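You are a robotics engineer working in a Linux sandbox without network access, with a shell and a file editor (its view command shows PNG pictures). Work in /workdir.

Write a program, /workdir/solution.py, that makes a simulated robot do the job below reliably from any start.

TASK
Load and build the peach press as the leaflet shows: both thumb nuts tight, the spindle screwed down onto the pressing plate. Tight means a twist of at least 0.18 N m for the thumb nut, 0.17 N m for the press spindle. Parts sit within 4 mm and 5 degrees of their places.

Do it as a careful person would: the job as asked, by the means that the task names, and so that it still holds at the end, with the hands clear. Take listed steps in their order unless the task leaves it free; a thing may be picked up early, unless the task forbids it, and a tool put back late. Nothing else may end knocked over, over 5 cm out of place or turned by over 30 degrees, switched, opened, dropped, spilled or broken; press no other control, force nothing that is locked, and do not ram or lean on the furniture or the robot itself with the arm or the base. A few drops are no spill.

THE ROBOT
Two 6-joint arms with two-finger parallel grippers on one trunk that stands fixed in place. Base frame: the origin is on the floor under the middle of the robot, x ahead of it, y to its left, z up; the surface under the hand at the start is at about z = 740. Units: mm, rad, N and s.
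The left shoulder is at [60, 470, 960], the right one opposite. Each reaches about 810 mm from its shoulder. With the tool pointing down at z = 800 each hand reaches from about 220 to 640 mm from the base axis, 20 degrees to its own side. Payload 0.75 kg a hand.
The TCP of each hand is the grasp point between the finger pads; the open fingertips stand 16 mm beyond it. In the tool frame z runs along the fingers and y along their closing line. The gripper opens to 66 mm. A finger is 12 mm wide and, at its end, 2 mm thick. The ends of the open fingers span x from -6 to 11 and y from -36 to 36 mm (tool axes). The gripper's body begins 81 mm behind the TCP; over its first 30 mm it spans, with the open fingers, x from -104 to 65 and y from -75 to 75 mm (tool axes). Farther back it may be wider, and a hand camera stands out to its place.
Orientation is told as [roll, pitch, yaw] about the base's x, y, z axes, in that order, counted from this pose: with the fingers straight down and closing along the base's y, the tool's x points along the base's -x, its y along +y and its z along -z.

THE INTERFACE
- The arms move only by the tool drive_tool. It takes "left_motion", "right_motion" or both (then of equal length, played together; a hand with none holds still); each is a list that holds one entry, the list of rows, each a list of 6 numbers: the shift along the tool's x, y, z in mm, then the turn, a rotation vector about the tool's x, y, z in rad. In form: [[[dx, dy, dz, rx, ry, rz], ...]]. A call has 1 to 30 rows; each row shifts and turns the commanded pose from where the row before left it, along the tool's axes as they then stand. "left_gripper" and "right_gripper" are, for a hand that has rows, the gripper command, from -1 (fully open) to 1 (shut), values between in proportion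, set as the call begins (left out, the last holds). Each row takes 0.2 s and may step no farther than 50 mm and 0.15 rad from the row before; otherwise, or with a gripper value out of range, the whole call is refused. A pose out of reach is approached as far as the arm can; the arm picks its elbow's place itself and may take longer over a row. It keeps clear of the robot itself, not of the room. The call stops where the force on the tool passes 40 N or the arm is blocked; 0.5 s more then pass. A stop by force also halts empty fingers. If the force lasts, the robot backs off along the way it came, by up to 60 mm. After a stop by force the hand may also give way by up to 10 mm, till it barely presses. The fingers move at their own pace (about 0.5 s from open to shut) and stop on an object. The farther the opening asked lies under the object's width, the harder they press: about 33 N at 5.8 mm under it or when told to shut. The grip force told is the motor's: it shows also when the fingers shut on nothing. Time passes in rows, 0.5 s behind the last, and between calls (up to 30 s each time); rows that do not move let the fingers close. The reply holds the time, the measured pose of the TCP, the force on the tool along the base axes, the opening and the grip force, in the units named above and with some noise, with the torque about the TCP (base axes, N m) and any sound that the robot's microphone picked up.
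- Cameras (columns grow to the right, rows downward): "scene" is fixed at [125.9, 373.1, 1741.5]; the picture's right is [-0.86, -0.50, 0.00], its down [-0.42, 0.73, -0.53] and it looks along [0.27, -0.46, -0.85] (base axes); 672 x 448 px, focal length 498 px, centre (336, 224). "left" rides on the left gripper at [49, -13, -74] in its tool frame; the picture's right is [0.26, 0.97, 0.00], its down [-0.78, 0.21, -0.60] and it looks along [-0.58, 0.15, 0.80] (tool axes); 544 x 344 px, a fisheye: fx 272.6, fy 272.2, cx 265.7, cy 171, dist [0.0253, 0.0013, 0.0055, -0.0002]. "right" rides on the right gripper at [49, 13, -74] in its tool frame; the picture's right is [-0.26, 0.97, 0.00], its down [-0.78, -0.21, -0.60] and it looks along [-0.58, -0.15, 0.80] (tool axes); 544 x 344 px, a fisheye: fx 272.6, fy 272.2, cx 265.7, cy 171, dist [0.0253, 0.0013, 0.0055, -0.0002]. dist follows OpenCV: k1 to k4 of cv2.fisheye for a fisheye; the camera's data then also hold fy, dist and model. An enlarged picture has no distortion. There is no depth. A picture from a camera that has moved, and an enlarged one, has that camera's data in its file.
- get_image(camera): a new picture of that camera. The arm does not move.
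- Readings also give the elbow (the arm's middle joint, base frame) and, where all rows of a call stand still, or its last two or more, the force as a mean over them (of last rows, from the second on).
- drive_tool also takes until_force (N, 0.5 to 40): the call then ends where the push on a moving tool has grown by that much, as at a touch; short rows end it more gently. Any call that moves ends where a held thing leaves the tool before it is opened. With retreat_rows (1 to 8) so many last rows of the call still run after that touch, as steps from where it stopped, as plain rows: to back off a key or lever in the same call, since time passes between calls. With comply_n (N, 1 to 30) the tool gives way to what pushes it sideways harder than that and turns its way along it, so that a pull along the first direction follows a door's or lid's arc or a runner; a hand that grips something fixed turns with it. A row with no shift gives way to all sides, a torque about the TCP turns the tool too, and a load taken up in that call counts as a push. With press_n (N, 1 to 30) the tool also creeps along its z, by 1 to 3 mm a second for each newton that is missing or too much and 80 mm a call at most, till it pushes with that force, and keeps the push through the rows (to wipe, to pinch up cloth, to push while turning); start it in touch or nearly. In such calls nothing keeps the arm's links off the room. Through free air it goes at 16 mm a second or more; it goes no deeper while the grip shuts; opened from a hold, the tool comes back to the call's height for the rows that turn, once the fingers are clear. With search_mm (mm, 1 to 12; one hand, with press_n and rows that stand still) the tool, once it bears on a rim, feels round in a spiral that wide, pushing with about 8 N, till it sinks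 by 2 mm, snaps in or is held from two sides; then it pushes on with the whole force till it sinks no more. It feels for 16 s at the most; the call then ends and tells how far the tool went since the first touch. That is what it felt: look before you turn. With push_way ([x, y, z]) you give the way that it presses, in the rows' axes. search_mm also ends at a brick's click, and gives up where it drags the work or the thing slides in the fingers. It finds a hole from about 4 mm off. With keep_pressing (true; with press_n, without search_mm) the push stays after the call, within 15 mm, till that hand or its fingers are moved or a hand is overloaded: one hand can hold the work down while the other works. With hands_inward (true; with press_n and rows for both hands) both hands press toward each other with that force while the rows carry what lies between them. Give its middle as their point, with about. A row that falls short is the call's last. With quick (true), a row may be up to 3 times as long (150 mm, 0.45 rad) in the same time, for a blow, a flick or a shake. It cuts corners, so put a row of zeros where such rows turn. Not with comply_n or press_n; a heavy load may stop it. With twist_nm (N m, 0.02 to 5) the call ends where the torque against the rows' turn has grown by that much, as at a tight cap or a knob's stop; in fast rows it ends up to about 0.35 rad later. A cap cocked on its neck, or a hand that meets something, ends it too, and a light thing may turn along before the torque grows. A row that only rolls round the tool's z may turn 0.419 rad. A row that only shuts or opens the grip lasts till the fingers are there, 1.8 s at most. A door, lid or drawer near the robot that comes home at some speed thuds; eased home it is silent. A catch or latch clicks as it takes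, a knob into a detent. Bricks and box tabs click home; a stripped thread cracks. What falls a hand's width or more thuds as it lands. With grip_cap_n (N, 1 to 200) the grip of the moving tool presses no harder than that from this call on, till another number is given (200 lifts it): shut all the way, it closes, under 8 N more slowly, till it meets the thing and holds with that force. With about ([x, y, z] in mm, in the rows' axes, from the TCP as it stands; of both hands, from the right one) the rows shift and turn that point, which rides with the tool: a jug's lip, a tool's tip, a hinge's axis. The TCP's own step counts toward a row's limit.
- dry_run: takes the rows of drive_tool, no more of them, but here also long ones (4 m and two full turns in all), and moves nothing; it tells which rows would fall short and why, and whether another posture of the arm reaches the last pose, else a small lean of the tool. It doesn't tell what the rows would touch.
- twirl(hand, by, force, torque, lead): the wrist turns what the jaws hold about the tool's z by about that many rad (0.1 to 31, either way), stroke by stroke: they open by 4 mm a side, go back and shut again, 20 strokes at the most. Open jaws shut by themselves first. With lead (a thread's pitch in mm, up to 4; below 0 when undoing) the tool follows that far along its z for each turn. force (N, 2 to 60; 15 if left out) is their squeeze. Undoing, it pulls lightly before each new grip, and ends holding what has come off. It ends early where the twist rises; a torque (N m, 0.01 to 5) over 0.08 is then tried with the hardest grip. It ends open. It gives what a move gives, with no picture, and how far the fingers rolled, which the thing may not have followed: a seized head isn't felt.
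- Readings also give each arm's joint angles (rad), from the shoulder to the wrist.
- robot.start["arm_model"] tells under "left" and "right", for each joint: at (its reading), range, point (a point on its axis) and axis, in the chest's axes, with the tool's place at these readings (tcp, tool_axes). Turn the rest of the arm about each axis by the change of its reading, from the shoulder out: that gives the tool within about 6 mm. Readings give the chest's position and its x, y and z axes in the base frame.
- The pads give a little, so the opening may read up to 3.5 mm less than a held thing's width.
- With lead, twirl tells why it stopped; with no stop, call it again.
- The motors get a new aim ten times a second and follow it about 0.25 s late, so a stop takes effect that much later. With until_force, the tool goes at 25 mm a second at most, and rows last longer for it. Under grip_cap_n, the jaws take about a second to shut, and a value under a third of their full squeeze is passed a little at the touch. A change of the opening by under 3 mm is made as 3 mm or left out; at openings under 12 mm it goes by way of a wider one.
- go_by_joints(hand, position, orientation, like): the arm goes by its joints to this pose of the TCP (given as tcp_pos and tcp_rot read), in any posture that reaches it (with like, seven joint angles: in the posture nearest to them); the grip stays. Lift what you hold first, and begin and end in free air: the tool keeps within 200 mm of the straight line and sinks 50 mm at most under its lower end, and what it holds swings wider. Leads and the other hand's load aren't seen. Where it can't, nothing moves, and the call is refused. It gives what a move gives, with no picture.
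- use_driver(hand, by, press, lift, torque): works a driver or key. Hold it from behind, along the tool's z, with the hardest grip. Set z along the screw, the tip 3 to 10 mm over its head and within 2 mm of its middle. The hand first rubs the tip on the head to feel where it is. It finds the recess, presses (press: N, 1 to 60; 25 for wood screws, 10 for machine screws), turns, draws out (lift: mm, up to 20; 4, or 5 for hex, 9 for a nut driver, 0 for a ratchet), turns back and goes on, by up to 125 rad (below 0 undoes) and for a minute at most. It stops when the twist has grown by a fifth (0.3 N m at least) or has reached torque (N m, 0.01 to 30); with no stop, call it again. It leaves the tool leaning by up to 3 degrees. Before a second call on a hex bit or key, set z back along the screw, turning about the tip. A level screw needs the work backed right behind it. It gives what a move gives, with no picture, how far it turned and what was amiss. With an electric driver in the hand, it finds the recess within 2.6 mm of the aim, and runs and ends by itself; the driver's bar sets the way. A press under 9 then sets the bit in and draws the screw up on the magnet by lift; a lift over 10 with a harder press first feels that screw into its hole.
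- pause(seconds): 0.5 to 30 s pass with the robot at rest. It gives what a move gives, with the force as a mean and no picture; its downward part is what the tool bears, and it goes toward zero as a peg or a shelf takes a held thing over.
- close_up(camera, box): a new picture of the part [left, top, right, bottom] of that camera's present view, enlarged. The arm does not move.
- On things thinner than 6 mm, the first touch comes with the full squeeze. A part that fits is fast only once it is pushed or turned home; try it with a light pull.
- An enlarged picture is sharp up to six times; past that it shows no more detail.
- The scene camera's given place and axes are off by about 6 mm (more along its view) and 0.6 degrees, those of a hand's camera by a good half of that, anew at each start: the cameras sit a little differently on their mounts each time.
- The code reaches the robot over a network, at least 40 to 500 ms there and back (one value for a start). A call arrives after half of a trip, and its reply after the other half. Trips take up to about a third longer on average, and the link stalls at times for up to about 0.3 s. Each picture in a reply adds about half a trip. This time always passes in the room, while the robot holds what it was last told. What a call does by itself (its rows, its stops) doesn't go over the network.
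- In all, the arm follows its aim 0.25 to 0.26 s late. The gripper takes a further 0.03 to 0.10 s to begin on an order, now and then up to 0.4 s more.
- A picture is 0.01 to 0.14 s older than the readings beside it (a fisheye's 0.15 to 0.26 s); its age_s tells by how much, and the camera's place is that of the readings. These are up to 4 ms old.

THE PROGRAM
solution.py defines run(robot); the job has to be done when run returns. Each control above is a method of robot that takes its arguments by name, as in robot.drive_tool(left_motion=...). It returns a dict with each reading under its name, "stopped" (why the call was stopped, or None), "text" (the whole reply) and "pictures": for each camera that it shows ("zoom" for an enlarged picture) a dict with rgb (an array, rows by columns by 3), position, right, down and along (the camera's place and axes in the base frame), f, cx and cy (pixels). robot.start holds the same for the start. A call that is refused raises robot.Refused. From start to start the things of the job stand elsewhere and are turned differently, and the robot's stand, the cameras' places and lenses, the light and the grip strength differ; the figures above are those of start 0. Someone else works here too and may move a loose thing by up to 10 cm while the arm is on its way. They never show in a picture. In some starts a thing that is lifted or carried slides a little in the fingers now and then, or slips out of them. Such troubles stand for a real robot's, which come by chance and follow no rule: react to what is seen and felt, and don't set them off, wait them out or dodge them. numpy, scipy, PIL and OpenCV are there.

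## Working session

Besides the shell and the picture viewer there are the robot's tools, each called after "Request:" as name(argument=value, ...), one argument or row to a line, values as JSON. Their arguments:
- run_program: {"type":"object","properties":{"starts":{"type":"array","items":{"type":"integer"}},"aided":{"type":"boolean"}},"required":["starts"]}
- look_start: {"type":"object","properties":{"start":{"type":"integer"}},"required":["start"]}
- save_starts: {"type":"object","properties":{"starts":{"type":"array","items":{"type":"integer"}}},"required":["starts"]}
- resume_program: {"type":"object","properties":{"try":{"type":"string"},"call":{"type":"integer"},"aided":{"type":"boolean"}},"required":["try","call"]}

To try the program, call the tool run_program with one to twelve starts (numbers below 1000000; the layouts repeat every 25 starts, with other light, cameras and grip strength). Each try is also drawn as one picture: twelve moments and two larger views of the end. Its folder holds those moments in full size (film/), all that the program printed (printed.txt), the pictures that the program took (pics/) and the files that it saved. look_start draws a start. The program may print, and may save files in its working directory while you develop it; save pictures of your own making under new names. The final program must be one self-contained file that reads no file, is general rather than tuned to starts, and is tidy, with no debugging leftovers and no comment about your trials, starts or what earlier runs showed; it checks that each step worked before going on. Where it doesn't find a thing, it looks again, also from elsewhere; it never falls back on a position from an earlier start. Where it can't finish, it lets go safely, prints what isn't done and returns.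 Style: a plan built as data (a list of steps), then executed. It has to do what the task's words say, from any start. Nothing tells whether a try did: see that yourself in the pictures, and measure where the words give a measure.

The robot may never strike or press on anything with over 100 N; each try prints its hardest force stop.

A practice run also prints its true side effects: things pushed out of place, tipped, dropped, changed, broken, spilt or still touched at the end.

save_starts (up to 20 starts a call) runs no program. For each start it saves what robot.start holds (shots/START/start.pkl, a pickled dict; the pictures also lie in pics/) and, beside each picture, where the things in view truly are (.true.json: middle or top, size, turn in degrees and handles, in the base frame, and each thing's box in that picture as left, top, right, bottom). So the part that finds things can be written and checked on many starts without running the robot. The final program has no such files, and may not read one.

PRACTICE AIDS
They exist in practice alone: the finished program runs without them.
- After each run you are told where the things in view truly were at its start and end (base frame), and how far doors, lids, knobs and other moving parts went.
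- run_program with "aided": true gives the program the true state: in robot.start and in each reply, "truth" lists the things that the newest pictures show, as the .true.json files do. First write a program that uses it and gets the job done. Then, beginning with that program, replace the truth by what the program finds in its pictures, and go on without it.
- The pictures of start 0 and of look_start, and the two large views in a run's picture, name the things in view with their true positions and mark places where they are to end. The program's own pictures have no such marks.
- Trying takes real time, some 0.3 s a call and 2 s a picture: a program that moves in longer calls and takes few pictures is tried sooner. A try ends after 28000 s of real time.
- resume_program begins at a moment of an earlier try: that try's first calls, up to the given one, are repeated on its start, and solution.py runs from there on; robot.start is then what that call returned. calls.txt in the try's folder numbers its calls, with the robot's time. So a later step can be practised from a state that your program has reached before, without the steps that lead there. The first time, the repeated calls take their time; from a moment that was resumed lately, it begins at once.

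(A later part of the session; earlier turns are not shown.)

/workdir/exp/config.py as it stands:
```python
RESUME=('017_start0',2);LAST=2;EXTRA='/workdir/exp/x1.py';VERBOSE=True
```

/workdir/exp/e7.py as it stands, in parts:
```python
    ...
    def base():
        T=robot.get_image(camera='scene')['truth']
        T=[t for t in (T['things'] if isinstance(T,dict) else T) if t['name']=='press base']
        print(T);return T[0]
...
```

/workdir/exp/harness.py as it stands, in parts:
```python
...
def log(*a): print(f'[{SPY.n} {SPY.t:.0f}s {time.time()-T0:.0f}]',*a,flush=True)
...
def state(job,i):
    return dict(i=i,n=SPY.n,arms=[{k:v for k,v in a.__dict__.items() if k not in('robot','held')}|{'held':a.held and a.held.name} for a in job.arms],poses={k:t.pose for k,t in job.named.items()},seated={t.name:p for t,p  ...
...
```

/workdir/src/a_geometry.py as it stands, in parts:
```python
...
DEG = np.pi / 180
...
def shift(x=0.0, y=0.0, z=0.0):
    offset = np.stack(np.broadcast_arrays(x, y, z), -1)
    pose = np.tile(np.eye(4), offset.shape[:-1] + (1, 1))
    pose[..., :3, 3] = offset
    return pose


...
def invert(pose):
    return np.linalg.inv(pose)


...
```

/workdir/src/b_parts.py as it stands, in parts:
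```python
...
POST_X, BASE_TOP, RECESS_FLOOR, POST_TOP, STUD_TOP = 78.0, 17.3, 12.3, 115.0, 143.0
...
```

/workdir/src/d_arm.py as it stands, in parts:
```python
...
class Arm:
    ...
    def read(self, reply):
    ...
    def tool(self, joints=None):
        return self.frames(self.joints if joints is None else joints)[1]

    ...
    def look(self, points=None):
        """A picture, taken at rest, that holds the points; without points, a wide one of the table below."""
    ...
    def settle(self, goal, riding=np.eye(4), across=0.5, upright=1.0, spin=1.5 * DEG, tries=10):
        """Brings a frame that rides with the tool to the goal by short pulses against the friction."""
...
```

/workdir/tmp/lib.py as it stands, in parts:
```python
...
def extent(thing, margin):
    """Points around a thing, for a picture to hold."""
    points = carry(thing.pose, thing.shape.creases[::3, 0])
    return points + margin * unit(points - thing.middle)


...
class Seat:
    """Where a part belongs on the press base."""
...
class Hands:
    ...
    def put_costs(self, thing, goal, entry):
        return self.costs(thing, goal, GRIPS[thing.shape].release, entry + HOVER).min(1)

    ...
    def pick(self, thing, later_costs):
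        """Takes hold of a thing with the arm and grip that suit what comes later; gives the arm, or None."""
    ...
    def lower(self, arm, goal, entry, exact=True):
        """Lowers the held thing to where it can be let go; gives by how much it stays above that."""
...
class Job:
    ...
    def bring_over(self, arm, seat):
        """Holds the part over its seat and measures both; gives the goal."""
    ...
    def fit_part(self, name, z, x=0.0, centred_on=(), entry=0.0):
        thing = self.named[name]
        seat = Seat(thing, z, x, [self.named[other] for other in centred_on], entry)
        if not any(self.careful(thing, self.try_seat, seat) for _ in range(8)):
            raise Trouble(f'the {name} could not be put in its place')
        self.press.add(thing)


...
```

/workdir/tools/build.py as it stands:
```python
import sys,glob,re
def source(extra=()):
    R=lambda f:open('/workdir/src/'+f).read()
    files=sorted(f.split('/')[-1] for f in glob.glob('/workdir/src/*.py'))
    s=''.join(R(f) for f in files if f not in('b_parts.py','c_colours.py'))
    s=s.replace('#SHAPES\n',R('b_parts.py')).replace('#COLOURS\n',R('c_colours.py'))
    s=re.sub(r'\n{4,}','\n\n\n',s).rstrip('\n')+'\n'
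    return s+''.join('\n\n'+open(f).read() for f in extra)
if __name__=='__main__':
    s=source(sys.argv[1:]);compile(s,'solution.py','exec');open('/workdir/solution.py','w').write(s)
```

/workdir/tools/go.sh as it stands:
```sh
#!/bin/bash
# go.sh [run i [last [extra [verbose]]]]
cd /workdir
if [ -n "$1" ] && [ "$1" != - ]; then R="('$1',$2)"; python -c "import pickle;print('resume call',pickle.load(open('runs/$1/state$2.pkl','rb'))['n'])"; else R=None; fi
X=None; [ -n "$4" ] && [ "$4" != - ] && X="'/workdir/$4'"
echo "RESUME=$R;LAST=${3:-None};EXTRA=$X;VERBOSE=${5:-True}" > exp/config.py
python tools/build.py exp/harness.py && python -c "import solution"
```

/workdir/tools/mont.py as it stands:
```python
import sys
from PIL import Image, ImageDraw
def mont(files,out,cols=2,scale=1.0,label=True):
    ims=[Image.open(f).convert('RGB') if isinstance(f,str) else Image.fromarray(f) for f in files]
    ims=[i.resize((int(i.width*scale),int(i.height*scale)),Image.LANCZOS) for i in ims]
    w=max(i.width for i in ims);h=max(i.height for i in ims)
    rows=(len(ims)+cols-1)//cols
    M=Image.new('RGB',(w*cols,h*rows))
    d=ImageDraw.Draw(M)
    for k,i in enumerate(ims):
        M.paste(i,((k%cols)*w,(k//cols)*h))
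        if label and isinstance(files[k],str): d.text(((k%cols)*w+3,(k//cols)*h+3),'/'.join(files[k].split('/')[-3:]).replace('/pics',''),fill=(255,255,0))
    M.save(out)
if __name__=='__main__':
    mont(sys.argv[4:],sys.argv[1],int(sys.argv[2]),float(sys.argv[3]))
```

View /workdir/start0/pics/000_scene.png

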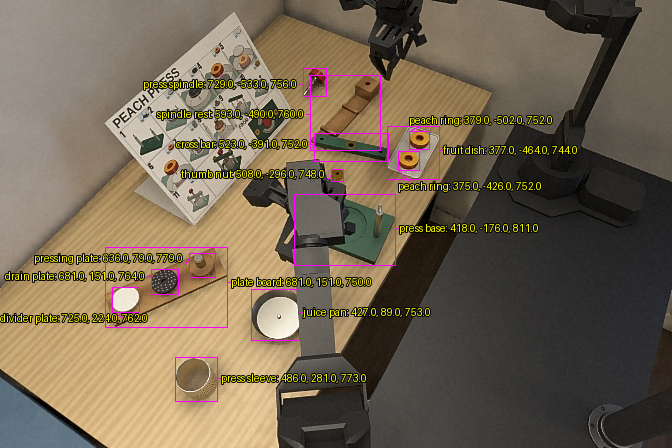

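```bash
cd /workdir && cat > exp/x1.py <<'EOF'
job.fit_part(name='cross bar', z=POST_TOP, entry=STUD_TOP - POST_TOP)
pickle.dump(state(job,9),open('state9.pkl','wb'))
th=job.named['second thumb nut'];seat=Seat(th,143,-78,[],0)
later=job.hands.put_costs(th,job.press.goal(seat),0);later[:,2:]=np.inf
arm=None
while arm is None:arm=job.hands.pick(th,later)
goal=job.bring_over(arm,seat)
left=job.hands.lower(arm,goal,0)
pickle.dump(state(job,10),open('state10.pkl','wb'))
for h in (-2,-4,-6,-8):
    arm.settle(shift(z=h)@goal,arm.in_hand,.6,.7,5*DEG,tries=2);log(h,(invert(job.base.pose)@arm.tool()@arm.in_hand)[:3,3],arm.opening)
arm.look(extent(job.base,0))
EOF
tools/go.sh 017_start0 2 2 exp/x1.py
```

```text
resume call 191
```

Request:
resume_program(
  try="017_start0",
  call=191,
  aided=true,
)

```text
start 0: the program ran to its end; ended at 415 s after 100 calls; force stops 0; side effects: pp nut is still touched; picture: runs/019_start0/film.png
truly, at the start (base frame, mm): press base middle [418.0, -176.0, 811.0], turned 6.0 degrees; juice pan middle [427.0, 89.0, 753.0], turned -103.0 degrees; drain plate middle [681.0, 151.0, 764.0], turned -122.0 degrees; press sleeve middle [486.0, 281.0, 773.0], turned 105.0 degrees; peach ring middle [375.0, -426.0, 752.0], turned -87.0 degrees; divider plate middle [725.0, 224.0, 762.0], turned -122.0 degrees; peach ring middle [379.0, -502.0, 752.0], turned -87.0 degrees; pressing plate middle [636.0, 79.0, 779.0], turned -122.0 degrees; cross bar middle [523.0, -391.0, 752.0], turned 16.0 degrees; thumb nut middle [508.0, -296.0, 748.0], turned 1.0 degrees; press spindle middle [729.0, -533.0, 756.0], turned 26.0 degrees; fruit dish middle [377.0, -464.0, 744.0], turned -87.0 degrees; spindle rest middle [593.0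, -490.0, 760.0], turned -95.0 degrees; plate board middle [681.0, 151.0, 750.0], turned -122.0 degrees
truly, at the end (base frame, mm): press base middle [418.0, -176.0, 811.0], turned 6.0 degrees; juice pan middle [418.0, -177.0, 765.0], turned -67.0 degrees; drain plate middle [681.0, 151.0, 764.0], turned -122.0 degrees; press sleeve middle [486.0, 281.0, 773.0], turned 105.0 degrees; peach ring middle [375.0, -426.0, 752.0], turned -87.0 degrees; divider plate middle [725.0, 224.0, 762.0], turned -122.0 degrees; peach ring middle [379.0, -502.0, 752.0], turned -87.0 degrees; pressing plate middle [636.0, 79.0, 779.0], turned -122.0 degrees; cross bar middle [417.0, -176.0, 863.0], turned 6.0 degrees; thumb nut middle [657.0, -182.0, 748.0], turned 39.0 degrees; thumb nut middle [340.0, -184.0, 887.0], turned 29.0 degrees; press spindle middle [729.0, -533.0, 756.0], turned 26.0 degrees; fruit dish middle [377.0, -464.0, 744.0], turned -87.0 degrees
1] [ 0.1  0.3 -0.1] F [-0.2  0.6 -1. ]
[207 296s 13]     settle False 6 [1.6 0.6 1. ] [0.3 0.1 0.1] F [ 5.6  2.1 -1.2]
[208 297s 14]   grip right 29.6 32.7 tilt 3 q [0.17, 0.67, 1.61, -0.01, 0.82, -0.06]
[212 304s 20]   measure_load BAR e0.86 p0.95 s0.54 moved [ 0.1  1.3 -0.1] [ 1.1 -0.4  0.1] truth [-1.1 -1.5 -0.8]
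[212 304s 20]   measure PRESS e0.88 p0.66 s0.16 moved [-0.3  0.1 -0.5] [-0.1 -0.   0.1] truth [-2.4 -1.5 -0. ]
[226 325s 37]     settle True 13 [-0.1 -0.1  0.4] [0.1 0.1 0.2] F [ 2.4  1.4 -1.6]
[229 329s 40]     settle False 3 [ 0.2 -0.7  0.1] [-0.2  0.2 -0. ] F [-2.1 -1.8 -4.6]
[230 331s 42]     settle True 1 [-0.  -0.4  0.8] [-0.4  0.5 -0. ] F [-3.3 -3.3 -3.9]
[233 335s 46]     settle False 3 [ 0.1 -0.5  1.2] [-0.4  0.3 -0. ] F [ 5.1  3.7 -2.3]
[235 338s 50]     settle True 2 [-0.1 -0.1 -0.6] [-0.5  0.5  0. ] F [ 7.8  5.5 -1.4]
[237 341s 53]     settle True 2 [ 0.  -0.2 -0.4] [-0.4  0.3 -0.1] F [ 3.4  1.6 -4. ]
[242 347s 57]   measure PRESS e0.81 p0.71 s0.46 moved [ 0.1 -0.3  0.1] [-0.   0.1  0. ] truth [-2.1 -1.9  0.6]
[242 347s 58]   is_seated BAR e0.90 p1.00 s0.84 moved [-0.6 -0.2 -0.6] [-0.6  0.2 -0.1] truth [-1.5 -2.  -0.5]
[246 353s 62]   recheck NUT e0.82 p0.82 s1.00 moved [ 0.7 -0.4  0.2] [-0. -0. -0.] truth [-1.9 -1.4  0.8]
[251 361s 67]     settle True 3 [-0.4  0.3  0.6] [ 0.1 -0.5 -0.1] F [-3.7 -2.1 -1.3]
[252 363s 67]     settle True 1 [ 0.4 -0.7 -1.1] [ 0.2 -0.4 -0.4] F [-0.7 -0.1 -1. ]
[258 371s 72]     settle False 6 [-0.2  1.2 -0.4] [-0.2 -0.2 -0.1] F [0.5 0.2 0. ]
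[259 373s 73]   grip right 27.0 33.0 tilt 0 q [0.36, 0.72, 1.51, 0.03, 0.89, 0.13]
[267 383s 85]   measure_load NUT e0.82 p0.53 s0.62 moved [ 0.4  2.  -0.1] [-0.2  0.4 -0. ] truth [-1.7 -1.5 -0.1]
[267 383s 85]   measure PRESS e0.70 p0.73 s0.56 moved [-0.1  0.  -0.3] [-0.1  0.1  0. ] truth [-2.2 -1.7  0.2]
[275 396s 96]     settle True 7 [-0.2 -0.3  1. ] [-0.  -0.1  0.4] F [4.4 3.5 0.1]
[278 400s 99]     settle False 3 [0.1 1.4 1.1] [-0.  -0.   0.2] F [ 4.7  3.6 -0.3]
[280 403s 102]     settle False 2 [-0.8  0.2  0.7] [-0.   0.2 -0.1] F [1.7 2.2 0.7]
[280 403s 102] -2 [-78.8   0.3 141.6] 27.0
[281 404s 104]     settle True 1 [-0.5 -0.3 -0.4] [-0.2  0.3 -0.1] F [2.  2.5 3.8]
[281 404s 104] -4 [-78.5  -0.2 138.6] 27.0
[283 407s 108]     settle False 2 [-0.2 -0.2  1.5] [-0.   0.2  0.1] F [-2.8 -0.3  5.9]
[283 407s 108] -6 [-78.2  -0.2 138.5] 27.0
[285 410s 113]     settle False 2 [-0.   0.3  1.6] [0.1 0.1 0.3] F [-5. -3.  7.]
[285 410s 113] -8 [-78.    0.4 136.6] 26.9
```

```bash
cd /workdir && tail -5 runs/019_start0/calls.txt | cut -c1-200; head -30 runs/019_start0/printed.txt; ls runs/019_start0
```

```text
287 411.4 s close_up
288 412.8 s pause
289 413.1 s close_up
290 414.6 s pause
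291 414.8 s close_up
[191 0s 0] == end
[195 278s 4]   recheck BAR e0.87 p1.00 s0.87 moved [ 0.  -0.6  0.6] [-1.7 -0.3  0.1] truth [-1.4 -2.1 -0.6]
[199 285s 7]     settle True 2 [ 0.3 -0.7 -0.4] [-0.1  0.1 -0.2] F [-0.3  0.5 -1.2]
[201 288s 8]     settle True 2 [-0.3 -0.4 -0.1] [ 0.1  0.3 -0.1] F [-0.2  0.6 -1. ]
[207 296s 13]     settle False 6 [1.6 0.6 1. ] [0.3 0.1 0.1] F [ 5.6  2.1 -1.2]
[208 297s 14]   grip right 29.6 32.7 tilt 3 q [0.17, 0.67, 1.61, -0.01, 0.82, -0.06]
[212 304s 20]   measure_load BAR e0.86 p0.95 s0.54 moved [ 0.1  1.3 -0.1] [ 1.1 -0.4  0.1] truth [-1.1 -1.5 -0.8]
[212 304s 20]   measure PRESS e0.88 p0.66 s0.16 moved [-0.3  0.1 -0.5] [-0.1 -0.   0.1] truth [-2.4 -1.5 -0. ]
[226 325s 37]     settle True 13 [-0.1 -0.1  0.4] [0.1 0.1 0.2] F [ 2.4  1.4 -1.6]
[229 329s 40]     settle False 3 [ 0.2 -0.7  0.1] [-0.2  0.2 -0. ] F [-2.1 -1.8 -4.6]
[230 331s 42]     settle True 1 [-0.  -0.4  0.8] [-0.4  0.5 -0. ] F [-3.3 -3.3 -3.9]
[233 335s 46]     settle False 3 [ 0.1 -0.5  1.2] [-0.4  0.3 -0. ] F [ 5.1  3.7 -2.3]
[235 338s 50]     settle True 2 [-0.1 -0.1 -0.6] [-0.5  0.5  0. ] F [ 7.8  5.5 -1.4]
[237 341s 53]     settle True 2 [ 0.  -0.2 -0.4] [-0.4  0.3 -0.1] F [ 3.4  1.6 -4. ]
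[242 347s 57]   measure PRESS e0.81 p0.71 s0.46 moved [ 0.1 -0.3  0.1] [-0.   0.1  0. ] truth [-2.1 -1.9  0.6]
[242 347s 58]   is_seated BAR e0.90 p1.00 s0.84 moved [-0.6 -0.2 -0.6] [-0.6  0.2 -0.1] truth [-1.5 -2.  -0.5]
[246 353s 62]   recheck NUT e0.82 p0.82 s1.00 moved [ 0.7 -0.4  0.2] [-0. -0. -0.] truth [-1.9 -1.4  0.8]
[251 361s 67]     settle True 3 [-0.4  0.3  0.6] [ 0.1 -0.5 -0.1] F [-3.7 -2.1 -1.3]
[252 363s 67]     settle True 1 [ 0.4 -0.7 -1.1] [ 0.2 -0.4 -0.4] F [-0.7 -0.1 -1. ]
[258 371s 72]     settle False 6 [-0.2  1.2 -0.4] [-0.2 -0.2 -0.1] F [0.5 0.2 0. ]
[259 373s 73]   grip right 27.0 33.0 tilt 0 q [0.36, 0.72, 1.51, 0.03, 0.89, 0.13]
[267 383s 85]   measure_load NUT e0.82 p0.53 s0.62 moved [ 0.4  2.  -0.1] [-0.2  0.4 -0. ] truth [-1.7 -1.5 -0.1]
[267 383s 85]   measure PRESS e0.70 p0.73 s0.56 moved [-0.1  0.  -0.3] [-0.1  0.1  0. ] truth [-2.2 -1.7  0.2]
[275 396s 96]     settle True 7 [-0.2 -0.3  1. ] [-0.  -0.1  0.4] F [4.4 3.5 0.1]
[278 400s 99]     settle False 3 [0.1 1.4 1.1] [-0.  -0.   0.2] F [ 4.7  3.6 -0.3]
[280 403s 102]     settle False 2 [-0.8  0.2  0.7] [-0.   0.2 -0.1] F [1.7 2.2 0.7]
[280 403s 102] -2 [-78.8   0.3 141.6] 27.0
[281 404s 104]     settle True 1 [-0.5 -0.3 -0.4] [-0.2  0.3 -0.1] F [2.  2.5 3.8]
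[281 404s 104] -4 [-78.5  -0.2 138.6] 27.0
[283 407s 108]     settle False 2 [-0.2 -0.2  1.5] [-0.   0.2  0.1] F [-2.8 -0.3  5.9]
calls.txt
film
film.png
fits.pkl
ov0195.jpg
ov0212.jpg
ov0242.jpg
ov0246.jpg
ov0267.jpg
pics
printed.txt
solution.py
state10.pkl
state9.pkl
survey.pkl
```

```bash
cd /workdir && cat > solution.py <<'EOF'
import numpy as np
def show(r):
    print([l for l in r['text'].split('\n') if not l.startswith(('left_','chest','right_joint','right_elbow','left joints'))])
def nut(r):
    t=r.get('truth');t=(t['things'] if isinstance(t,dict) else t) or []
    print([ {k:v for k,v in x.items() if k in('name','centre','yaw','tilt')} for x in t if 'nut' in x['name']])
def run(robot):
    show(robot.start)
    for i in range(3):
        r=robot.twirl(hand='right',by=12.56,force=15,torque=0.25,lead=1.25);show(r)
        robot.pause(seconds=0.5)
        r=robot.close_up(camera='right',box=[180,120,380,320]);nut(r)
EOF
```

```text
(no output)
```

Request:
resume_program(
  try="019_start0",
  call=281,
  aided=true,
)

```text
start 0: the program ran to its end; ended at 592 s after 9 calls; force stops 0; side effects: none; picture: runs/020_start0/film.png
truly, at the start (base frame, mm): press base middle [418.0, -176.0, 811.0], turned 6.0 degrees; juice pan middle [427.0, 89.0, 753.0], turned -103.0 degrees; drain plate middle [681.0, 151.0, 764.0], turned -122.0 degrees; press sleeve middle [486.0, 281.0, 773.0], turned 105.0 degrees; peach ring middle [375.0, -426.0, 752.0], turned -87.0 degrees; divider plate middle [725.0, 224.0, 762.0], turned -122.0 degrees; peach ring middle [379.0, -502.0, 752.0], turned -87.0 degrees; pressing plate middle [636.0, 79.0, 779.0], turned -122.0 degrees; cross bar middle [523.0, -391.0, 752.0], turned 16.0 degrees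; thumb nut middle [508.0, -296.0, 748.0], turned 1.0 degrees; press spindle middle [729.0, -533.0, 756.0], turned 26.0 degrees; fruit dish middle [377.0, -464.0, 744.0], turned -87.0 degrees; spindle rest middle [593.0, -490.0, 760.0], turned -95.0 degrees; plate board middle [681.0, 151.0, 750.0], turned -122.0 degrees
truly, at the end (base frame, mm): press base middle [418.0, -176.0, 811.0], turned 6.0 degrees; juice pan middle [418.0, -177.0, 765.0], turned -67.0 degrees; drain plate middle [681.0, 151.0, 764.0], turned -122.0 degrees; press sleeve middle [486.0, 281.0, 773.0], turned 105.0 degrees; peach ring middle [375.0, -426.0, 752.0], turned -87.0 degrees; divider plate middle [725.0, 224.0, 762.0], turned -122.0 degrees; pressing plate middle [636.0, 79.0, 779.0], turned -122.0 degrees; cross bar middle [418.0, -175.0, 863.0], turned 6.0 degrees; thumb nut middle [657.0, -182.0, 748.0], turned 39.0 degrees; thumb nut middle [340.0, -184.0, 883.0], turned 50.0 degrees; press spindle middle [729.0, -533.0, 756.0], turned 26.0 degrees; fruit dish middle [377.0, -464.0, 744.0], turned -87.0 degrees; spindle rest middle [593.0, -490.0, 760.0], turned -95.0 degrees
['t: 404.1', 'right_tcp_pos: [339.3, -185.0, 898.3]', 'right_tcp_rot: [0.028, -0.012, 0.846]', 'right_ft_force: [2.8, 2.1, 4.6]', 'right_ft_torque: [-0.17, 0.16, 0.01]', 'right_opening: 27.0', 'right_grasp_force: 32.7', "right joints allow a turn about the tool's z of: [3.142, -2.967]"]
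['t: 465.2', 'right_tcp_pos: [339.4, -187.2, 899.4]', 'right_tcp_rot: [-0.014, 0.023, -1.921]', 'right_ft_force: [3.8, 3.8, 0.2]', 'right_mean force: [4.09, 3.71, 0.73]', 'right_ft_torque: [-0.08, 0.15, 0.05]', 'right_opening: 66.0', 'right_grasp_force: 0.1', 'fingers rolled: 12.217', 'strokes: 5']
[{'name': 'thumb nut', 'centre': [657.0, -182.0, 748.0], 'yaw': 39.0, 'tilt': 0}, {'name': 'thumb nut', 'centre': [340.0, -184.0, 885.0], 'yaw': 50.0, 'tilt': 0}]
['t: 538.1', 'right_tcp_pos: [342.7, -186.2, 881.0]', 'right_tcp_rot: [-0.038, 0.011, -2.316]', 'right_ft_force: [-2.5, -2.8, 0.9]', 'right_mean force: [-2.29, -2.48, 1.81]', 'right_ft_torque: [0.11, -0.04, -0.05]', 'right_opening: 65.8', 'right_grasp_force: 0.0', 'fingers rolled: 6.301', 'strokes: 4']
[{'name': 'thumb nut', 'centre': [657.0, -182.0, 748.0], 'yaw': 39.0, 'tilt': 0}, {'name': 'thumb nut', 'centre': [340.0, -184.0, 883.0], 'yaw': 50.0, 'tilt': 0}]
['t: 589.6', 'right_tcp_pos: [348.6, -190.4, 818.9]', 'right_tcp_rot: [-0.07, -0.012, -2.389]', 'right_ft_force: [-2.2, -2.3, 2.2]', 'right_ft_torque: [0.22, -0.22, -0.02]', 'right_opening: 65.8', 'right_grasp_force: 0.1', 'stopped: the force on the tool changed by as much as was asked; the commanded pose is now the measured one', 'fingers rolled: 0.035', 'strokes: 2']
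[{'name': 'thumb nut', 'centre': [657.0, -182.0, 748.0], 'yaw': 39.0, 'tilt': 0}, {'name': 'thumb nut', 'centre': [340.0, -184.0, 883.0], 'yaw': 50.0, 'tilt': 0}]
```

```bash
cd /workdir && cat runs/020_start0/calls.txt | tail -11; ls runs/020_start0/pics runs/020_start0/film; python tools/mont.py tmp/m.png 3 0.8 runs/020_start0/pics/*zoom*.png
```

```text
280 402.7 s drive_tool
281 404.1 s drive_tool
282 465.2 s twirl
283 466.5 s pause
284 466.8 s close_up
285 538.1 s twirl
286 539.4 s pause
287 539.7 s close_up
288 589.6 s twirl
289 591.0 s pause
290 591.2 s close_up
runs/020_start0/film:
00_273s.png
01_288s.png
02_303s.png
03_319s.png
04_336s.png
05_355s.png
06_375s.png
07_396s.png
08_465s.png
09_538s.png
10_590s.png
11_592s.png

runs/020_start0/pics:
329_zoom.json
329_zoom.png
333_zoom.json
333_zoom.png
337_zoom.json
337_zoom.png
```

View /workdir/tmp/m.png

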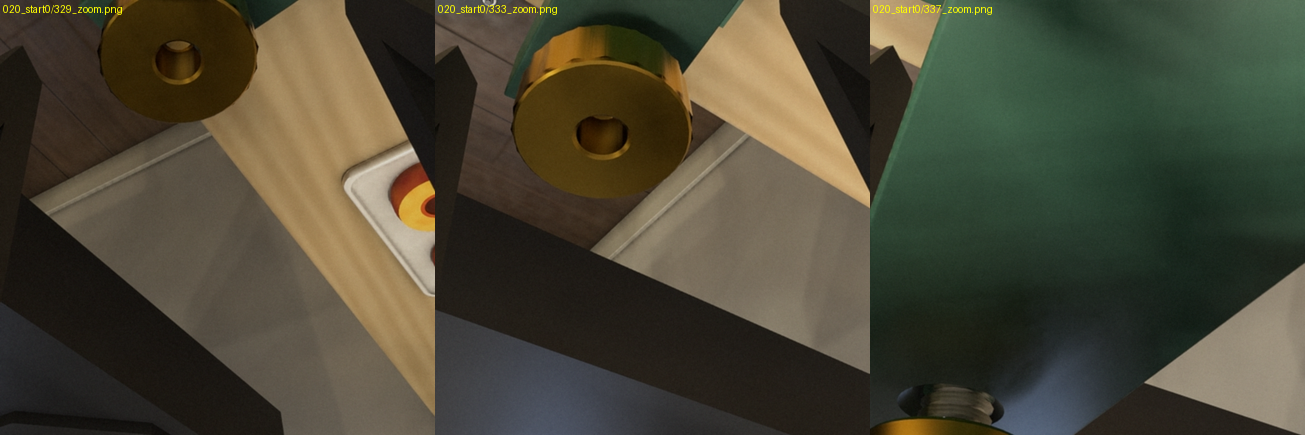

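```bash
cd /workdir && cat > solution.py <<'EOF'
import numpy as np
def show(tag,r):
    print(tag,r['t'],r['right_tcp_pos'],'q6',r['right_joint angles'][-1] if 'right_joint angles' in r else [k for k in r if 'joint' in k],'F',r['right_ft_force'],'Tz',r['right_ft_torque'][2],'op',r['right_opening'],r['right_grasp_force'],r['stopped'] or '',[l for l in r['text'].split('\n') if 'sound' in l or 'hear' in l])
def nut(robot):
    r=robot.close_up(camera='right',box=[180,60,380,260])
    t=r.get('truth');t=(t['things'] if isinstance(t,dict) else t) or []
    print([ (x['centre'],x['yaw'],x['tilt']) for x in t if 'nut' in x['name'] and x['centre'][2]>800 or 'base' in x['name']])
def roll(robot,a,feed=0,step=0.4,**k):
    n=int(np.ceil(abs(a)/step));return robot.drive_tool(right_motion=[[[0,0,feed/n,0,0,a/n]]*n],**k)
def grip(robot,o,cap=200,n=1):
    return robot.drive_tool(right_motion=[[[0]*6]*n],right_gripper=1-2*o/66,grip_cap_n=cap)
def run(robot):
    show('start',robot.start)
    show('back',roll(robot,-2.8));nut(robot)
    for i in range(9):
        r=roll(robot,5.6,twist_nm=0.1);show('fwd',r)
        if r['stopped']:break
        robot.drive_tool(right_motion=[[[0,0,1.1,0,0,0]]],right_gripper=1-2*40/66)
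        grip(robot,40)
        show('back',roll(robot,-5.6));nut(robot)
        grip(robot,0,12,6)
    nut(robot)
EOF
```

```text
(no output)
```

Request:
resume_program(
  try="019_start0",
  call=281,
  aided=true,
)

```text
start 0: the program ran to its end; ended at 536 s after 57 calls; force stops 0; side effects: none; picture: runs/021_start0/film.png
truly, at the start (base frame, mm): press base middle [418.0, -176.0, 811.0], turned 6.0 degrees; juice pan middle [427.0, 89.0, 753.0], turned -103.0 degrees; drain plate middle [681.0, 151.0, 764.0], turned -122.0 degrees; press sleeve middle [486.0, 281.0, 773.0], turned 105.0 degrees; peach ring middle [375.0, -426.0, 752.0], turned -87.0 degrees; divider plate middle [725.0, 224.0, 762.0], turned -122.0 degrees; peach ring middle [379.0, -502.0, 752.0], turned -87.0 degrees; pressing plate middle [636.0, 79.0, 779.0], turned -122.0 degrees; cross bar middle [523.0, -391.0, 752.0], turned 16.0 degrees; thumb nut middle [508.0, -296.0, 748.0], turned 1.0 degrees; press spindle middle [729.0, -533.0, 756.0], turned 26.0 degrees; fruit dish middle [377.0, -464.0, 744.0], turned -87.0 degrees; spindle rest middle [593.0, -490.0, 760.0], turned -95.0 degrees; plate board middle [681.0, 151.0, 750.0], turned -122.0 degrees
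truly, at the end (base frame, mm): press base middle [398.0, -195.0, 811.0], turned 15.0 degrees; juice pan middle [398.0, -195.0, 765.0], turned -58.0 degrees; drain plate middle [681.0, 151.0, 764.0], turned -122.0 degrees; press sleeve middle [486.0, 281.0, 773.0], turned 105.0 degrees; peach ring middle [375.0, -426.0, 752.0], turned -87.0 degrees; divider plate middle [725.0, 224.0, 762.0], turned -122.0 degrees; peach ring middle [379.0, -502.0, 752.0], turned -87.0 degrees; pressing plate middle [636.0, 79.0, 779.0], turned -122.0 degrees; cross bar middle [398.0, -194.0, 863.0], turned 14.0 degrees; thumb nut middle [657.0, -182.0, 748.0], turned 39.0 degrees; thumb nut middle [322.0, -214.0, 883.0], turned -169.0 degrees; press spindle middle [729.0, -533.0, 756.0], turned 26.0 degrees; fruit dish middle [377.0, -464.0, 744.0], turned -87.0 degrees; spindle rest middle [593.0, -490.0, 760.0], turned -95.0 degrees
] q6 -2.386 F [-0.7, -1.9, 0.7] Tz 0.04 op 0.0 22.3 stopped in row 6 (right hand): the held thing left the tool; the commanded pose is now the measured one []
[([415.0, -178.0, 811.0], 5.0, 0), ([337.0, -184.0, 887.0], -4.0, 0)]
fwd 410.6 [355.5, -197.4, 899.5] q6 3.053 F [2.8, 2.3, 0.9] Tz 0.05 op 0.0 23.1  []
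back 416.2 [357.0, -195.3, 902.4] q6 -2.531 F [-1.5, 0.4, 1.2] Tz -0.04 op 40.0 0.1  []
[([399.0, -192.0, 811.0], 13.0, 0), ([323.0, -209.0, 887.0], -83.0, 0)]
fwd 424.4 [356.5, -196.9, 900.9] q6 3.049 F [0.5, 0.8, 1.7] Tz -0.02 op 0.0 15.7  []
back 430.1 [358.0, -195.9, 902.2] q6 -2.531 F [0.0, 1.4, 1.3] Tz -0.02 op 40.0 0.0  []
[([399.0, -192.0, 811.0], 13.0, 0), ([323.0, -209.0, 886.0], 139.0, 0)]
fwd 438.4 [356.7, -197.1, 900.2] q6 3.051 F [-1.2, -0.7, 0.4] Tz 0.0 op 0.0 17.8  []
back 444.0 [357.0, -194.9, 900.9] q6 -2.529 F [-0.7, -0.8, 1.6] Tz 0.02 op 40.0 0.1  []
[([399.0, -192.0, 811.0], 13.0, 0), ([323.0, -209.0, 886.0], 1.0, 0)]
fwd 452.3 [357.0, -196.8, 899.2] q6 3.053 F [-0.4, 0.6, 1.1] Tz 0.0 op 0.0 15.0  []
back 458.5 [356.9, -195.4, 899.0] q6 -2.536 F [1.2, 2.3, 0.9] Tz 0.01 op 40.0 0.1  []
[([399.0, -192.0, 811.0], 13.0, 0), ([323.0, -209.0, 885.0], -151.0, 0)]
fwd 466.8 [355.9, -196.6, 897.7] q6 3.047 F [-0.5, -1.4, 1.4] Tz 0.01 op 0.0 15.6  []
back 473.0 [357.0, -194.9, 898.6] q6 -2.534 F [-1.0, -1.5, 0.3] Tz 0.0 op 40.0 0.1  []
[([399.0, -192.0, 811.0], 13.0, 0), ([323.0, -209.0, 885.0], 55.0, 0)]
fwd 481.7 [356.3, -196.4, 896.3] q6 3.051 F [-1.1, -2.1, 0.2] Tz -0.03 op 0.0 19.7  []
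back 487.3 [357.3, -195.4, 897.4] q6 -2.532 F [-1.4, -0.1, 0.0] Tz 0.05 op 40.0 0.1  []
[([399.0, -192.0, 811.0], 13.0, 0), ([323.0, -210.0, 884.0], -99.0, 0)]
fwd 495.8 [355.8, -196.5, 895.0] q6 3.047 F [-2.8, -1.7, 1.0] Tz -0.03 op 0.0 18.8  []
back 501.9 [357.4, -194.7, 896.5] q6 -2.527 F [-0.9, -0.2, 1.5] Tz 0.0 op 40.0 0.1  []
[([399.0, -192.0, 811.0], 13.0, 0), ([323.0, -210.0, 883.0], 101.0, 0)]
fwd 510.1 [356.4, -197.1, 894.7] q6 3.049 F [-0.6, 0.2, 1.2] Tz 0.01 op 0.0 9.6  []
back 516.2 [357.5, -195.4, 896.1] q6 -2.527 F [1.3, 1.0, 1.9] Tz 0.01 op 40.0 0.1  []
[([399.0, -192.0, 811.0], 13.0, 0), ([323.0, -210.0, 883.0], -61.0, 0)]
fwd 524.5 [356.5, -197.1, 893.4] q6 3.053 F [-1.4, -1.7, 0.7] Tz 0.01 op 0.0 9.0  []
back 530.2 [357.4, -195.2, 894.0] q6 -2.529 F [1.1, 0.6, 0.9] Tz -0.02 op 40.0 0.1  []
[([398.0, -195.0, 811.0], 15.0, 0), ([322.0, -214.0, 883.0], -169.0, 0)]
[([398.0, -195.0, 811.0], 15.0, 0), ([322.0, -214.0, 883.0], -169.0, 0)]
```

```bash
cd /workdir && head -4 runs/021_start0/printed.txt; sed -n 278,290p runs/021_start0/calls.txt; ls runs/021_start0/pics | head -4;  python tools/mont.py tmp/m.png 3 0.7 runs/019_start0/ov0267.jpg $(ls runs/021_start0/pics/*zoom*.png | head -2)
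```

```text
start 404.1 [339.3, -185.0, 898.3] q6 -0.08 F [2.8, 2.1, 4.6] Tz 0.01 op 27.0 32.7  []
back 406.5 [354.6, -195.8, 899.5] q6 -2.386 F [-0.7, -1.9, 0.7] Tz 0.04 op 0.0 22.3 stopped in row 6 (right hand): the held thing left the tool; the commanded pose is now the measured one []
[([415.0, -178.0, 811.0], 5.0, 0), ([337.0, -184.0, 887.0], -4.0, 0)]
fwd 410.6 [355.5, -197.4, 899.5] q6 3.053 F [2.8, 2.3, 0.9] Tz 0.05 op 0.0 23.1  []
278 399.9 s drive_tool
279 401.3 s drive_tool
280 402.7 s drive_tool
281 404.1 s drive_tool
282 406.5 s drive_tool
283 406.8 s close_up
284 410.6 s drive_tool
285 411.6 s drive_tool
286 412.6 s drive_tool
287 416.2 s drive_tool
288 416.5 s close_up
289 420.9 s drive_tool
290 424.4 s drive_tool
328_zoom.json
328_zoom.png
333_zoom.json
333_zoom.png
```

View /workdir/tmp/m.png

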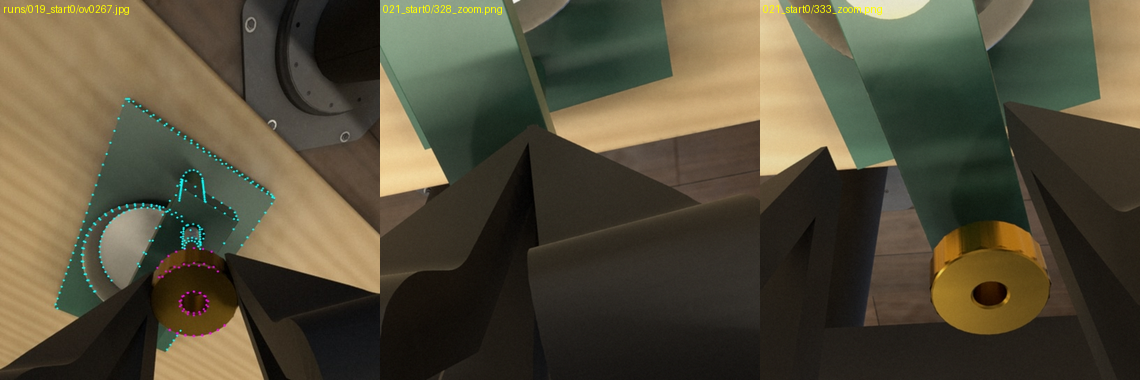

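```bash
cd /workdir && python - <<'EOF'
s=open('solution.py').read()
s=s[:s.index('def run')]+'''def run(robot):
    show('start',robot.start);nut(robot)
    for i in range(8):
        r=roll(robot,-0.35);show('b',r);robot.pause(seconds=0.5);nut(robot)
        if r['stopped']:break
'''
s=s.replace('box=[180,60,380,260]','box=[190,110,350,270]')
open('solution.py','w').write(s)
EOF
```

```text
(no output)
```

Request:
resume_program(
  try="019_start0",
  call=281,
  aided=true,
)

```text
start 0: the program ran to its end; ended at 419 s after 16 calls; force stops 0; side effects: pp nut is still touched; picture: runs/022_start0/film.png
truly, at the start (base frame, mm): press base middle [418.0, -176.0, 811.0], turned 6.0 degrees; juice pan middle [427.0, 89.0, 753.0], turned -103.0 degrees; drain plate middle [681.0, 151.0, 764.0], turned -122.0 degrees; press sleeve middle [486.0, 281.0, 773.0], turned 105.0 degrees; peach ring middle [375.0, -426.0, 752.0], turned -87.0 degrees; divider plate middle [725.0, 224.0, 762.0], turned -122.0 degrees; peach ring middle [379.0, -502.0, 752.0], turned -87.0 degrees; pressing plate middle [636.0, 79.0, 779.0], turned -122.0 degrees; cross bar middle [523.0, -391.0, 752.0], turned 16.0 degrees; thumb nut middle [508.0, -296.0, 748.0], turned 1.0 degrees; press spindle middle [729.0, -533.0, 756.0], turned 26.0 degrees; fruit dish middle [377.0, -464.0, 744.0], turned -87.0 degrees; spindle rest middle [593.0, -490.0, 760.0], turned -95.0 degrees; plate board middle [681.0, 151.0, 750.0], turned -122.0 degrees
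truly, at the end (base frame, mm): press base middle [416.0, -176.0, 811.0], turned 5.0 degrees; juice pan middle [416.0, -176.0, 765.0], turned -68.0 degrees; drain plate middle [681.0, 151.0, 764.0], turned -122.0 degrees; press sleeve middle [486.0, 281.0, 773.0], turned 105.0 degrees; divider plate middle [725.0, 224.0, 762.0], turned -122.0 degrees; peach ring middle [379.0, -502.0, 752.0], turned -87.0 degrees; pressing plate middle [636.0, 79.0, 779.0], turned -122.0 degrees; cross bar middle [416.0, -175.0, 863.0], turned 5.0 degrees; thumb nut middle [657.0, -182.0, 748.0], turned 39.0 degrees; thumb nut middle [338.0, -183.0, 887.0], turned 5.0 degrees; press spindle middle [729.0, -533.0, 756.0], turned 26.0 degrees; fruit dish middle [377.0, -464.0, 744.0], turned -87.0 degrees; spindle rest middle [593.0, -490.0, 760.0], turned -95.0 degrees
start 404.1 [339.3, -185.0, 898.3] q6 -0.08 F [2.8, 2.1, 4.6] Tz 0.01 op 27.0 32.7  []
[([418.0, -176.0, 811.0], 6.0, 0), ([340.0, -184.0, 887.0], 29.0, 0)]
b 405.6 [339.0, -185.4, 898.2] q6 -0.384 F [-1.2, 1.2, 4.2] Tz -0.63 op 28.6 32.8  []
[([418.0, -176.0, 811.0], 6.0, 0), ([340.0, -184.0, 887.0], 32.0, 0)]
b 408.9 [340.0, -190.5, 898.0] q6 -0.768 F [-3.0, -4.8, 5.8] Tz -0.17 op 26.9 32.3  []
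[([418.0, -176.0, 811.0], 6.0, 0), ([340.0, -184.0, 887.0], 32.0, 0)]
b 411.8 [343.0, -194.9, 897.9] q6 -1.127 F [0.4, -8.8, 1.7] Tz -0.01 op 22.3 17.7  []
[([418.0, -176.0, 811.0], 6.0, 0), ([340.0, -183.0, 887.0], 26.0, 0)]
b 414.5 [347.3, -195.6, 898.2] q6 -1.457 F [5.7, -6.0, -4.7] Tz -0.26 op 20.1 25.7  []
[([416.0, -176.0, 811.0], 5.0, 0), ([338.0, -183.0, 887.0], 5.0, 0)]
b 417.5 [352.6, -197.9, 898.4] q6 -1.562 F [-0.7, -2.1, -0.6] Tz 0.1 op 0.0 25.3 stopped in row 1 (right hand): the held thing left the tool; the commanded pose is now the measured one []
[([416.0, -176.0, 811.0], 5.0, 0), ([338.0, -183.0, 887.0], 5.0, 0)]
```

```bash
cd /workdir && python tools/mont.py tmp/m.png 5 0.5 runs/022_start0/pics/*zoom*.png
```

```text
(no output)
```

View /workdir/tmp/m.png

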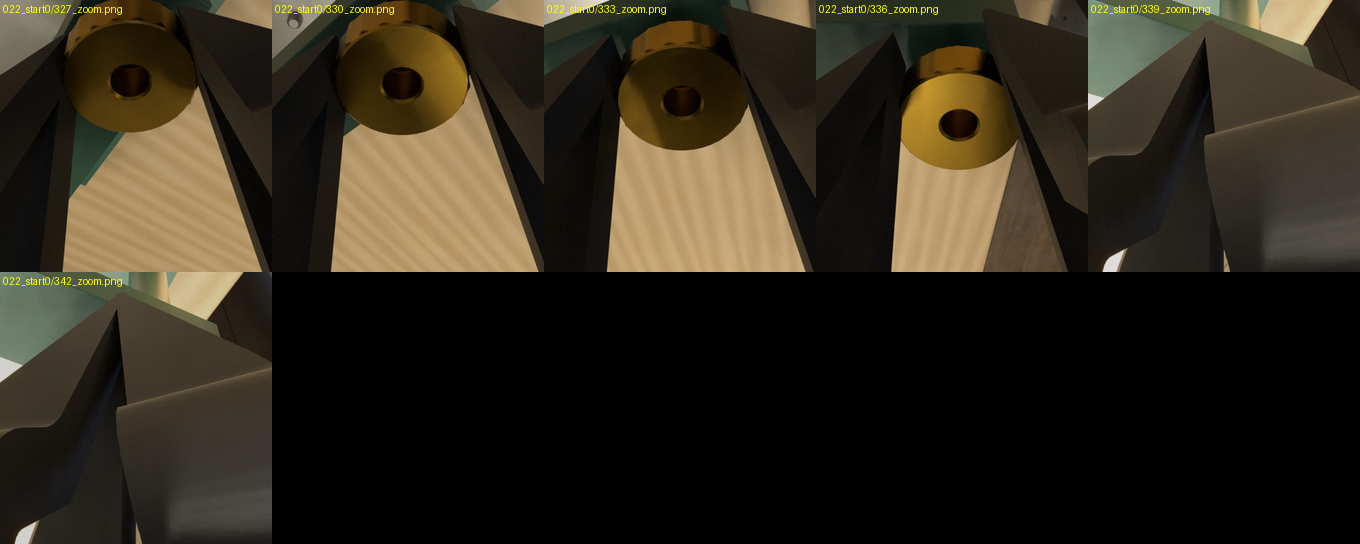

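```bash
cd /workdir && python - <<'EOF'
s=open('solution.py').read()
s=s[:s.index('def run')]+'''def run(robot):
    show('start',robot.start)
    a=2.8
    for i in range(9):
        r=roll(robot,a,0.2*a,twist_nm=0.12);show('fwd',r);a=5.6
        if r['stopped']:break
        grip(robot,40)
        show('back',roll(robot,-5.6));robot.pause(seconds=.5);nut(robot)
        show('grip',grip(robot,0,8,6))
    for i in range(3):show('p',robot.pause(seconds=.5))
    nut(robot)
'''
open('solution.py','w').write(s)
EOF
```

```text
(no output)
```

Request:
resume_program(
  try="019_start0",
  call=281,
  aided=true,
)

```text
start 0: the program ran to its end; ended at 503 s after 47 calls; force stops 0; side effects: pp nut is still touched; picture: runs/023_start0/film.png
truly, at the start (base frame, mm): press base middle [418.0, -176.0, 811.0], turned 6.0 degrees; juice pan middle [427.0, 89.0, 753.0], turned -103.0 degrees; drain plate middle [681.0, 151.0, 764.0], turned -122.0 degrees; press sleeve middle [486.0, 281.0, 773.0], turned 105.0 degrees; peach ring middle [375.0, -426.0, 752.0], turned -87.0 degrees; divider plate middle [725.0, 224.0, 762.0], turned -122.0 degrees; peach ring middle [379.0, -502.0, 752.0], turned -87.0 degrees; pressing plate middle [636.0, 79.0, 779.0], turned -122.0 degrees; cross bar middle [523.0, -391.0, 752.0], turned 16.0 degrees; thumb nut middle [508.0, -296.0, 748.0], turned 1.0 degrees; press spindle middle [729.0, -533.0, 756.0], turned 26.0 degrees; fruit dish middle [377.0, -464.0, 744.0], turned -87.0 degrees; spindle rest middle [593.0, -490.0, 760.0], turned -95.0 degrees; plate board middle [681.0, 151.0, 750.0], turned -122.0 degrees
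truly, at the end (base frame, mm): press base middle [418.0, -176.0, 811.0], turned 6.0 degrees; juice pan middle [418.0, -177.0, 765.0], turned -67.0 degrees; drain plate middle [681.0, 151.0, 764.0], turned -122.0 degrees; press sleeve middle [486.0, 281.0, 773.0], turned 105.0 degrees; peach ring middle [375.0, -426.0, 752.0], turned -87.0 degrees; divider plate middle [725.0, 224.0, 762.0], turned -122.0 degrees; peach ring middle [379.0, -502.0, 752.0], turned -87.0 degrees; pressing plate middle [636.0, 79.0, 779.0], turned -122.0 degrees; cross bar middle [417.0, -176.0, 863.0], turned 6.0 degrees; thumb nut middle [657.0, -182.0, 748.0], turned 39.0 degrees; thumb nut middle [340.0, -184.0, 879.0], turned 17.0 degrees; press spindle middle [729.0, -533.0, 756.0], turned 26.0 degrees; fruit dish middle [377.0, -464.0, 744.0], turned -87.0 degrees
 420.1 [339.2, -184.7, 897.6] q6 2.705 F [-0.3, -0.7, 0.6] Tz 0.0 op 27.5 7.5  []
back 424.9 [340.5, -184.8, 897.4] q6 -2.869 F [-3.5, -3.4, -1.3] Tz -0.03 op 40.5 0.1  []
[([418.0, -176.0, 811.0], 6.0, 0), ([340.0, -184.0, 885.0], -86.0, 0)]
grip 429.5 [340.3, -184.3, 897.7] q6 -2.876 F [-2.3, -1.6, -0.8] Tz -0.06 op 27.9 6.8  []
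fwd 433.1 [339.7, -183.7, 896.8] q6 2.705 F [0.7, 2.8, 0.1] Tz 0.01 op 27.5 6.5  []
back 437.9 [340.4, -184.5, 896.8] q6 -2.866 F [-1.5, -1.1, -1.1] Tz -0.03 op 39.4 0.1  []
[([418.0, -176.0, 811.0], 6.0, 0), ([340.0, -184.0, 884.0], -41.0, 0)]
grip 442.6 [340.5, -184.4, 897.0] q6 -2.88 F [-2.0, -2.4, 0.2] Tz -0.03 op 27.9 8.4  []
fwd 446.2 [339.5, -183.6, 895.9] q6 2.707 F [1.8, 2.8, -0.7] Tz 0.05 op 27.5 7.7  []
back 451.1 [340.0, -184.5, 895.5] q6 -2.864 F [-1.4, -1.8, -1.0] Tz 0.01 op 39.4 0.0  []
[([418.0, -176.0, 811.0], 6.0, 0), ([340.0, -184.0, 883.0], 4.0, 0)]
grip 455.6 [340.3, -184.5, 895.6] q6 -2.878 F [-2.2, -2.1, 0.5] Tz -0.03 op 27.7 9.1  []
fwd 460.4 [339.6, -183.4, 894.3] q6 2.705 F [0.9, 1.9, 0.2] Tz 0.02 op 27.5 8.0  []
back 465.2 [340.1, -184.6, 893.9] q6 -2.868 F [2.7, 3.1, 1.0] Tz -0.02 op 40.5 0.0  []
[([418.0, -176.0, 811.0], 6.0, 0), ([340.0, -184.0, 882.0], 49.0, 0)]
grip 469.9 [339.7, -184.9, 893.5] q6 -2.88 F [1.9, 2.8, 1.2] Tz -0.02 op 27.9 7.0  []
fwd 473.9 [339.4, -184.7, 893.2] q6 2.705 F [-2.6, -1.6, 0.5] Tz -0.02 op 27.5 6.4  []
back 478.7 [340.3, -185.0, 893.3] q6 -2.873 F [-2.2, -0.7, -0.7] Tz 0.05 op 39.4 0.0  []
[([418.0, -176.0, 811.0], 6.0, 0), ([340.0, -184.0, 881.0], 93.0, 0)]
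grip 483.3 [340.3, -184.7, 893.2] q6 -2.883 F [-0.9, 0.9, 1.5] Tz 0.01 op 27.9 9.0  []
fwd 486.9 [339.5, -184.2, 892.4] q6 2.709 F [-1.1, -2.0, -0.1] Tz 0.01 op 27.5 6.9  []
back 491.7 [340.1, -184.0, 892.4] q6 -2.866 F [0.4, 0.6, 1.5] Tz 0.03 op 40.5 0.0  []
[([418.0, -176.0, 811.0], 6.0, 0), ([340.0, -184.0, 880.0], 139.0, 0)]
grip 496.5 [340.6, -184.6, 891.9] q6 -2.88 F [2.7, 1.7, 3.4] Tz 0.02 op 27.9 7.2  []
fwd 498.8 [339.2, -185.1, 891.7] q6 -0.48 F [0.5, -0.7, 0.5] Tz 0.0 op 29.6 5.4 stopped in row 8 (right hand): the torque grew by the amount asked; the commanded pose is now the measured one []
p 500.1 [339.2, -185.2, 891.7] q6 -0.497 F [0.7, 2.1, 0.3] Tz 0.07 op 28.9 5.1  []
p 501.4 [339.2, -185.2, 891.7] q6 -0.497 F [1.4, 1.8, 0.9] Tz 0.05 op 28.9 5.9  []
p 502.7 [339.2, -185.2, 891.7] q6 -0.497 F [2.1, 1.3, 0.6] Tz 0.05 op 28.9 5.4  []
[([418.0, -176.0, 811.0], 6.0, 0), ([340.0, -184.0, 879.0], 17.0, 0)]
```

```bash
cd /workdir && head -8 runs/023_start0/printed.txt; python tools/mont.py tmp/m.png 5 0.45 runs/023_start0/pics/*zoom*.png
```

```text
start 404.1 [339.3, -185.0, 898.3] q6 -0.08 F [2.8, 2.1, 4.6] Tz 0.01 op 27.0 32.7  []
fwd 407.1 [339.1, -184.9, 897.8] q6 2.707 F [1.0, 1.2, -1.8] Tz 0.05 op 27.0 32.7  []
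back 411.9 [340.0, -185.5, 898.1] q6 -2.868 F [-0.1, 1.7, -0.1] Tz -0.03 op 40.0 0.1  []
[([418.0, -176.0, 811.0], 6.0, 0), ([340.0, -184.0, 886.0], -131.0, 0)]
grip 416.6 [339.7, -185.0, 898.1] q6 -2.88 F [-2.7, -1.8, -0.2] Tz -0.07 op 27.9 8.8  []
fwd 420.1 [339.2, -184.7, 897.6] q6 2.705 F [-0.3, -0.7, 0.6] Tz 0.0 op 27.5 7.5  []
back 424.9 [340.5, -184.8, 897.4] q6 -2.869 F [-3.5, -3.4, -1.3] Tz -0.03 op 40.5 0.1  []
[([418.0, -176.0, 811.0], 6.0, 0), ([340.0, -184.0, 885.0], -86.0, 0)]
```

View /workdir/tmp/m.png

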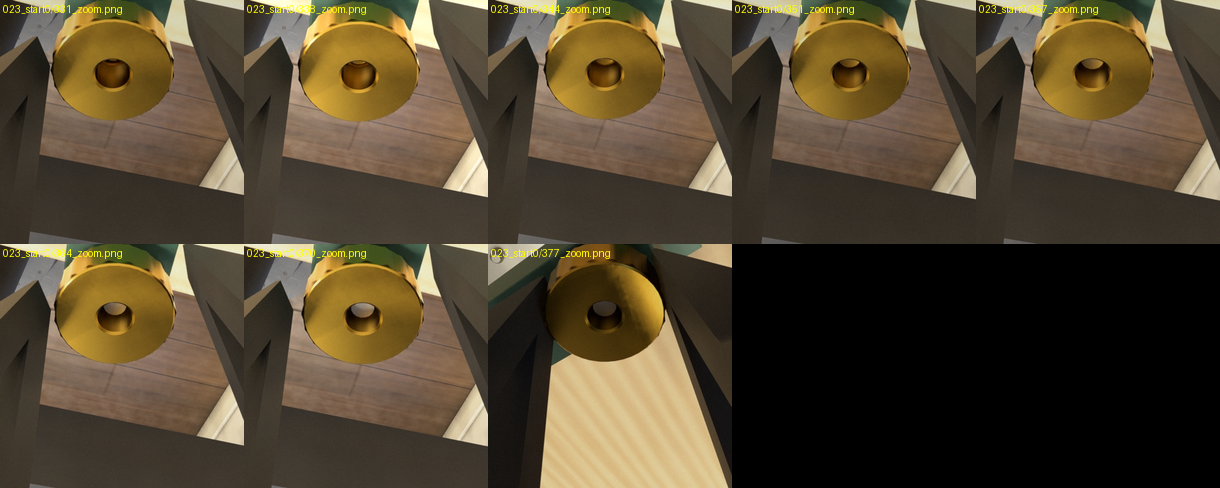

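```bash
cd /workdir && python - <<'EOF'
s=open('solution.py').read()
s=s[:s.index('def run')]+'''def run(robot):
    grip(robot,40)
    print('free',[robot.pause(seconds=.5)['right_ft_torque'][2] for i in range(4)])
    roll(robot,-0.3);print('free-',[robot.pause(seconds=.5)['right_ft_torque'][2] for i in range(4)])
    roll(robot,0.3);print('free+',[robot.pause(seconds=.5)['right_ft_torque'][2] for i in range(4)])
    show('grip',grip(robot,0,200,2))
    for i in range(14):
        r=roll(robot,0.04);show('t',r)
        print('   ',[robot.pause(seconds=.5)['right_ft_torque'][2] for i in range(3)],end='');nut(robot)
        if r['stopped']:break
'''
open('solution.py','w').write(s)
EOF
```

```text
(no output)
```

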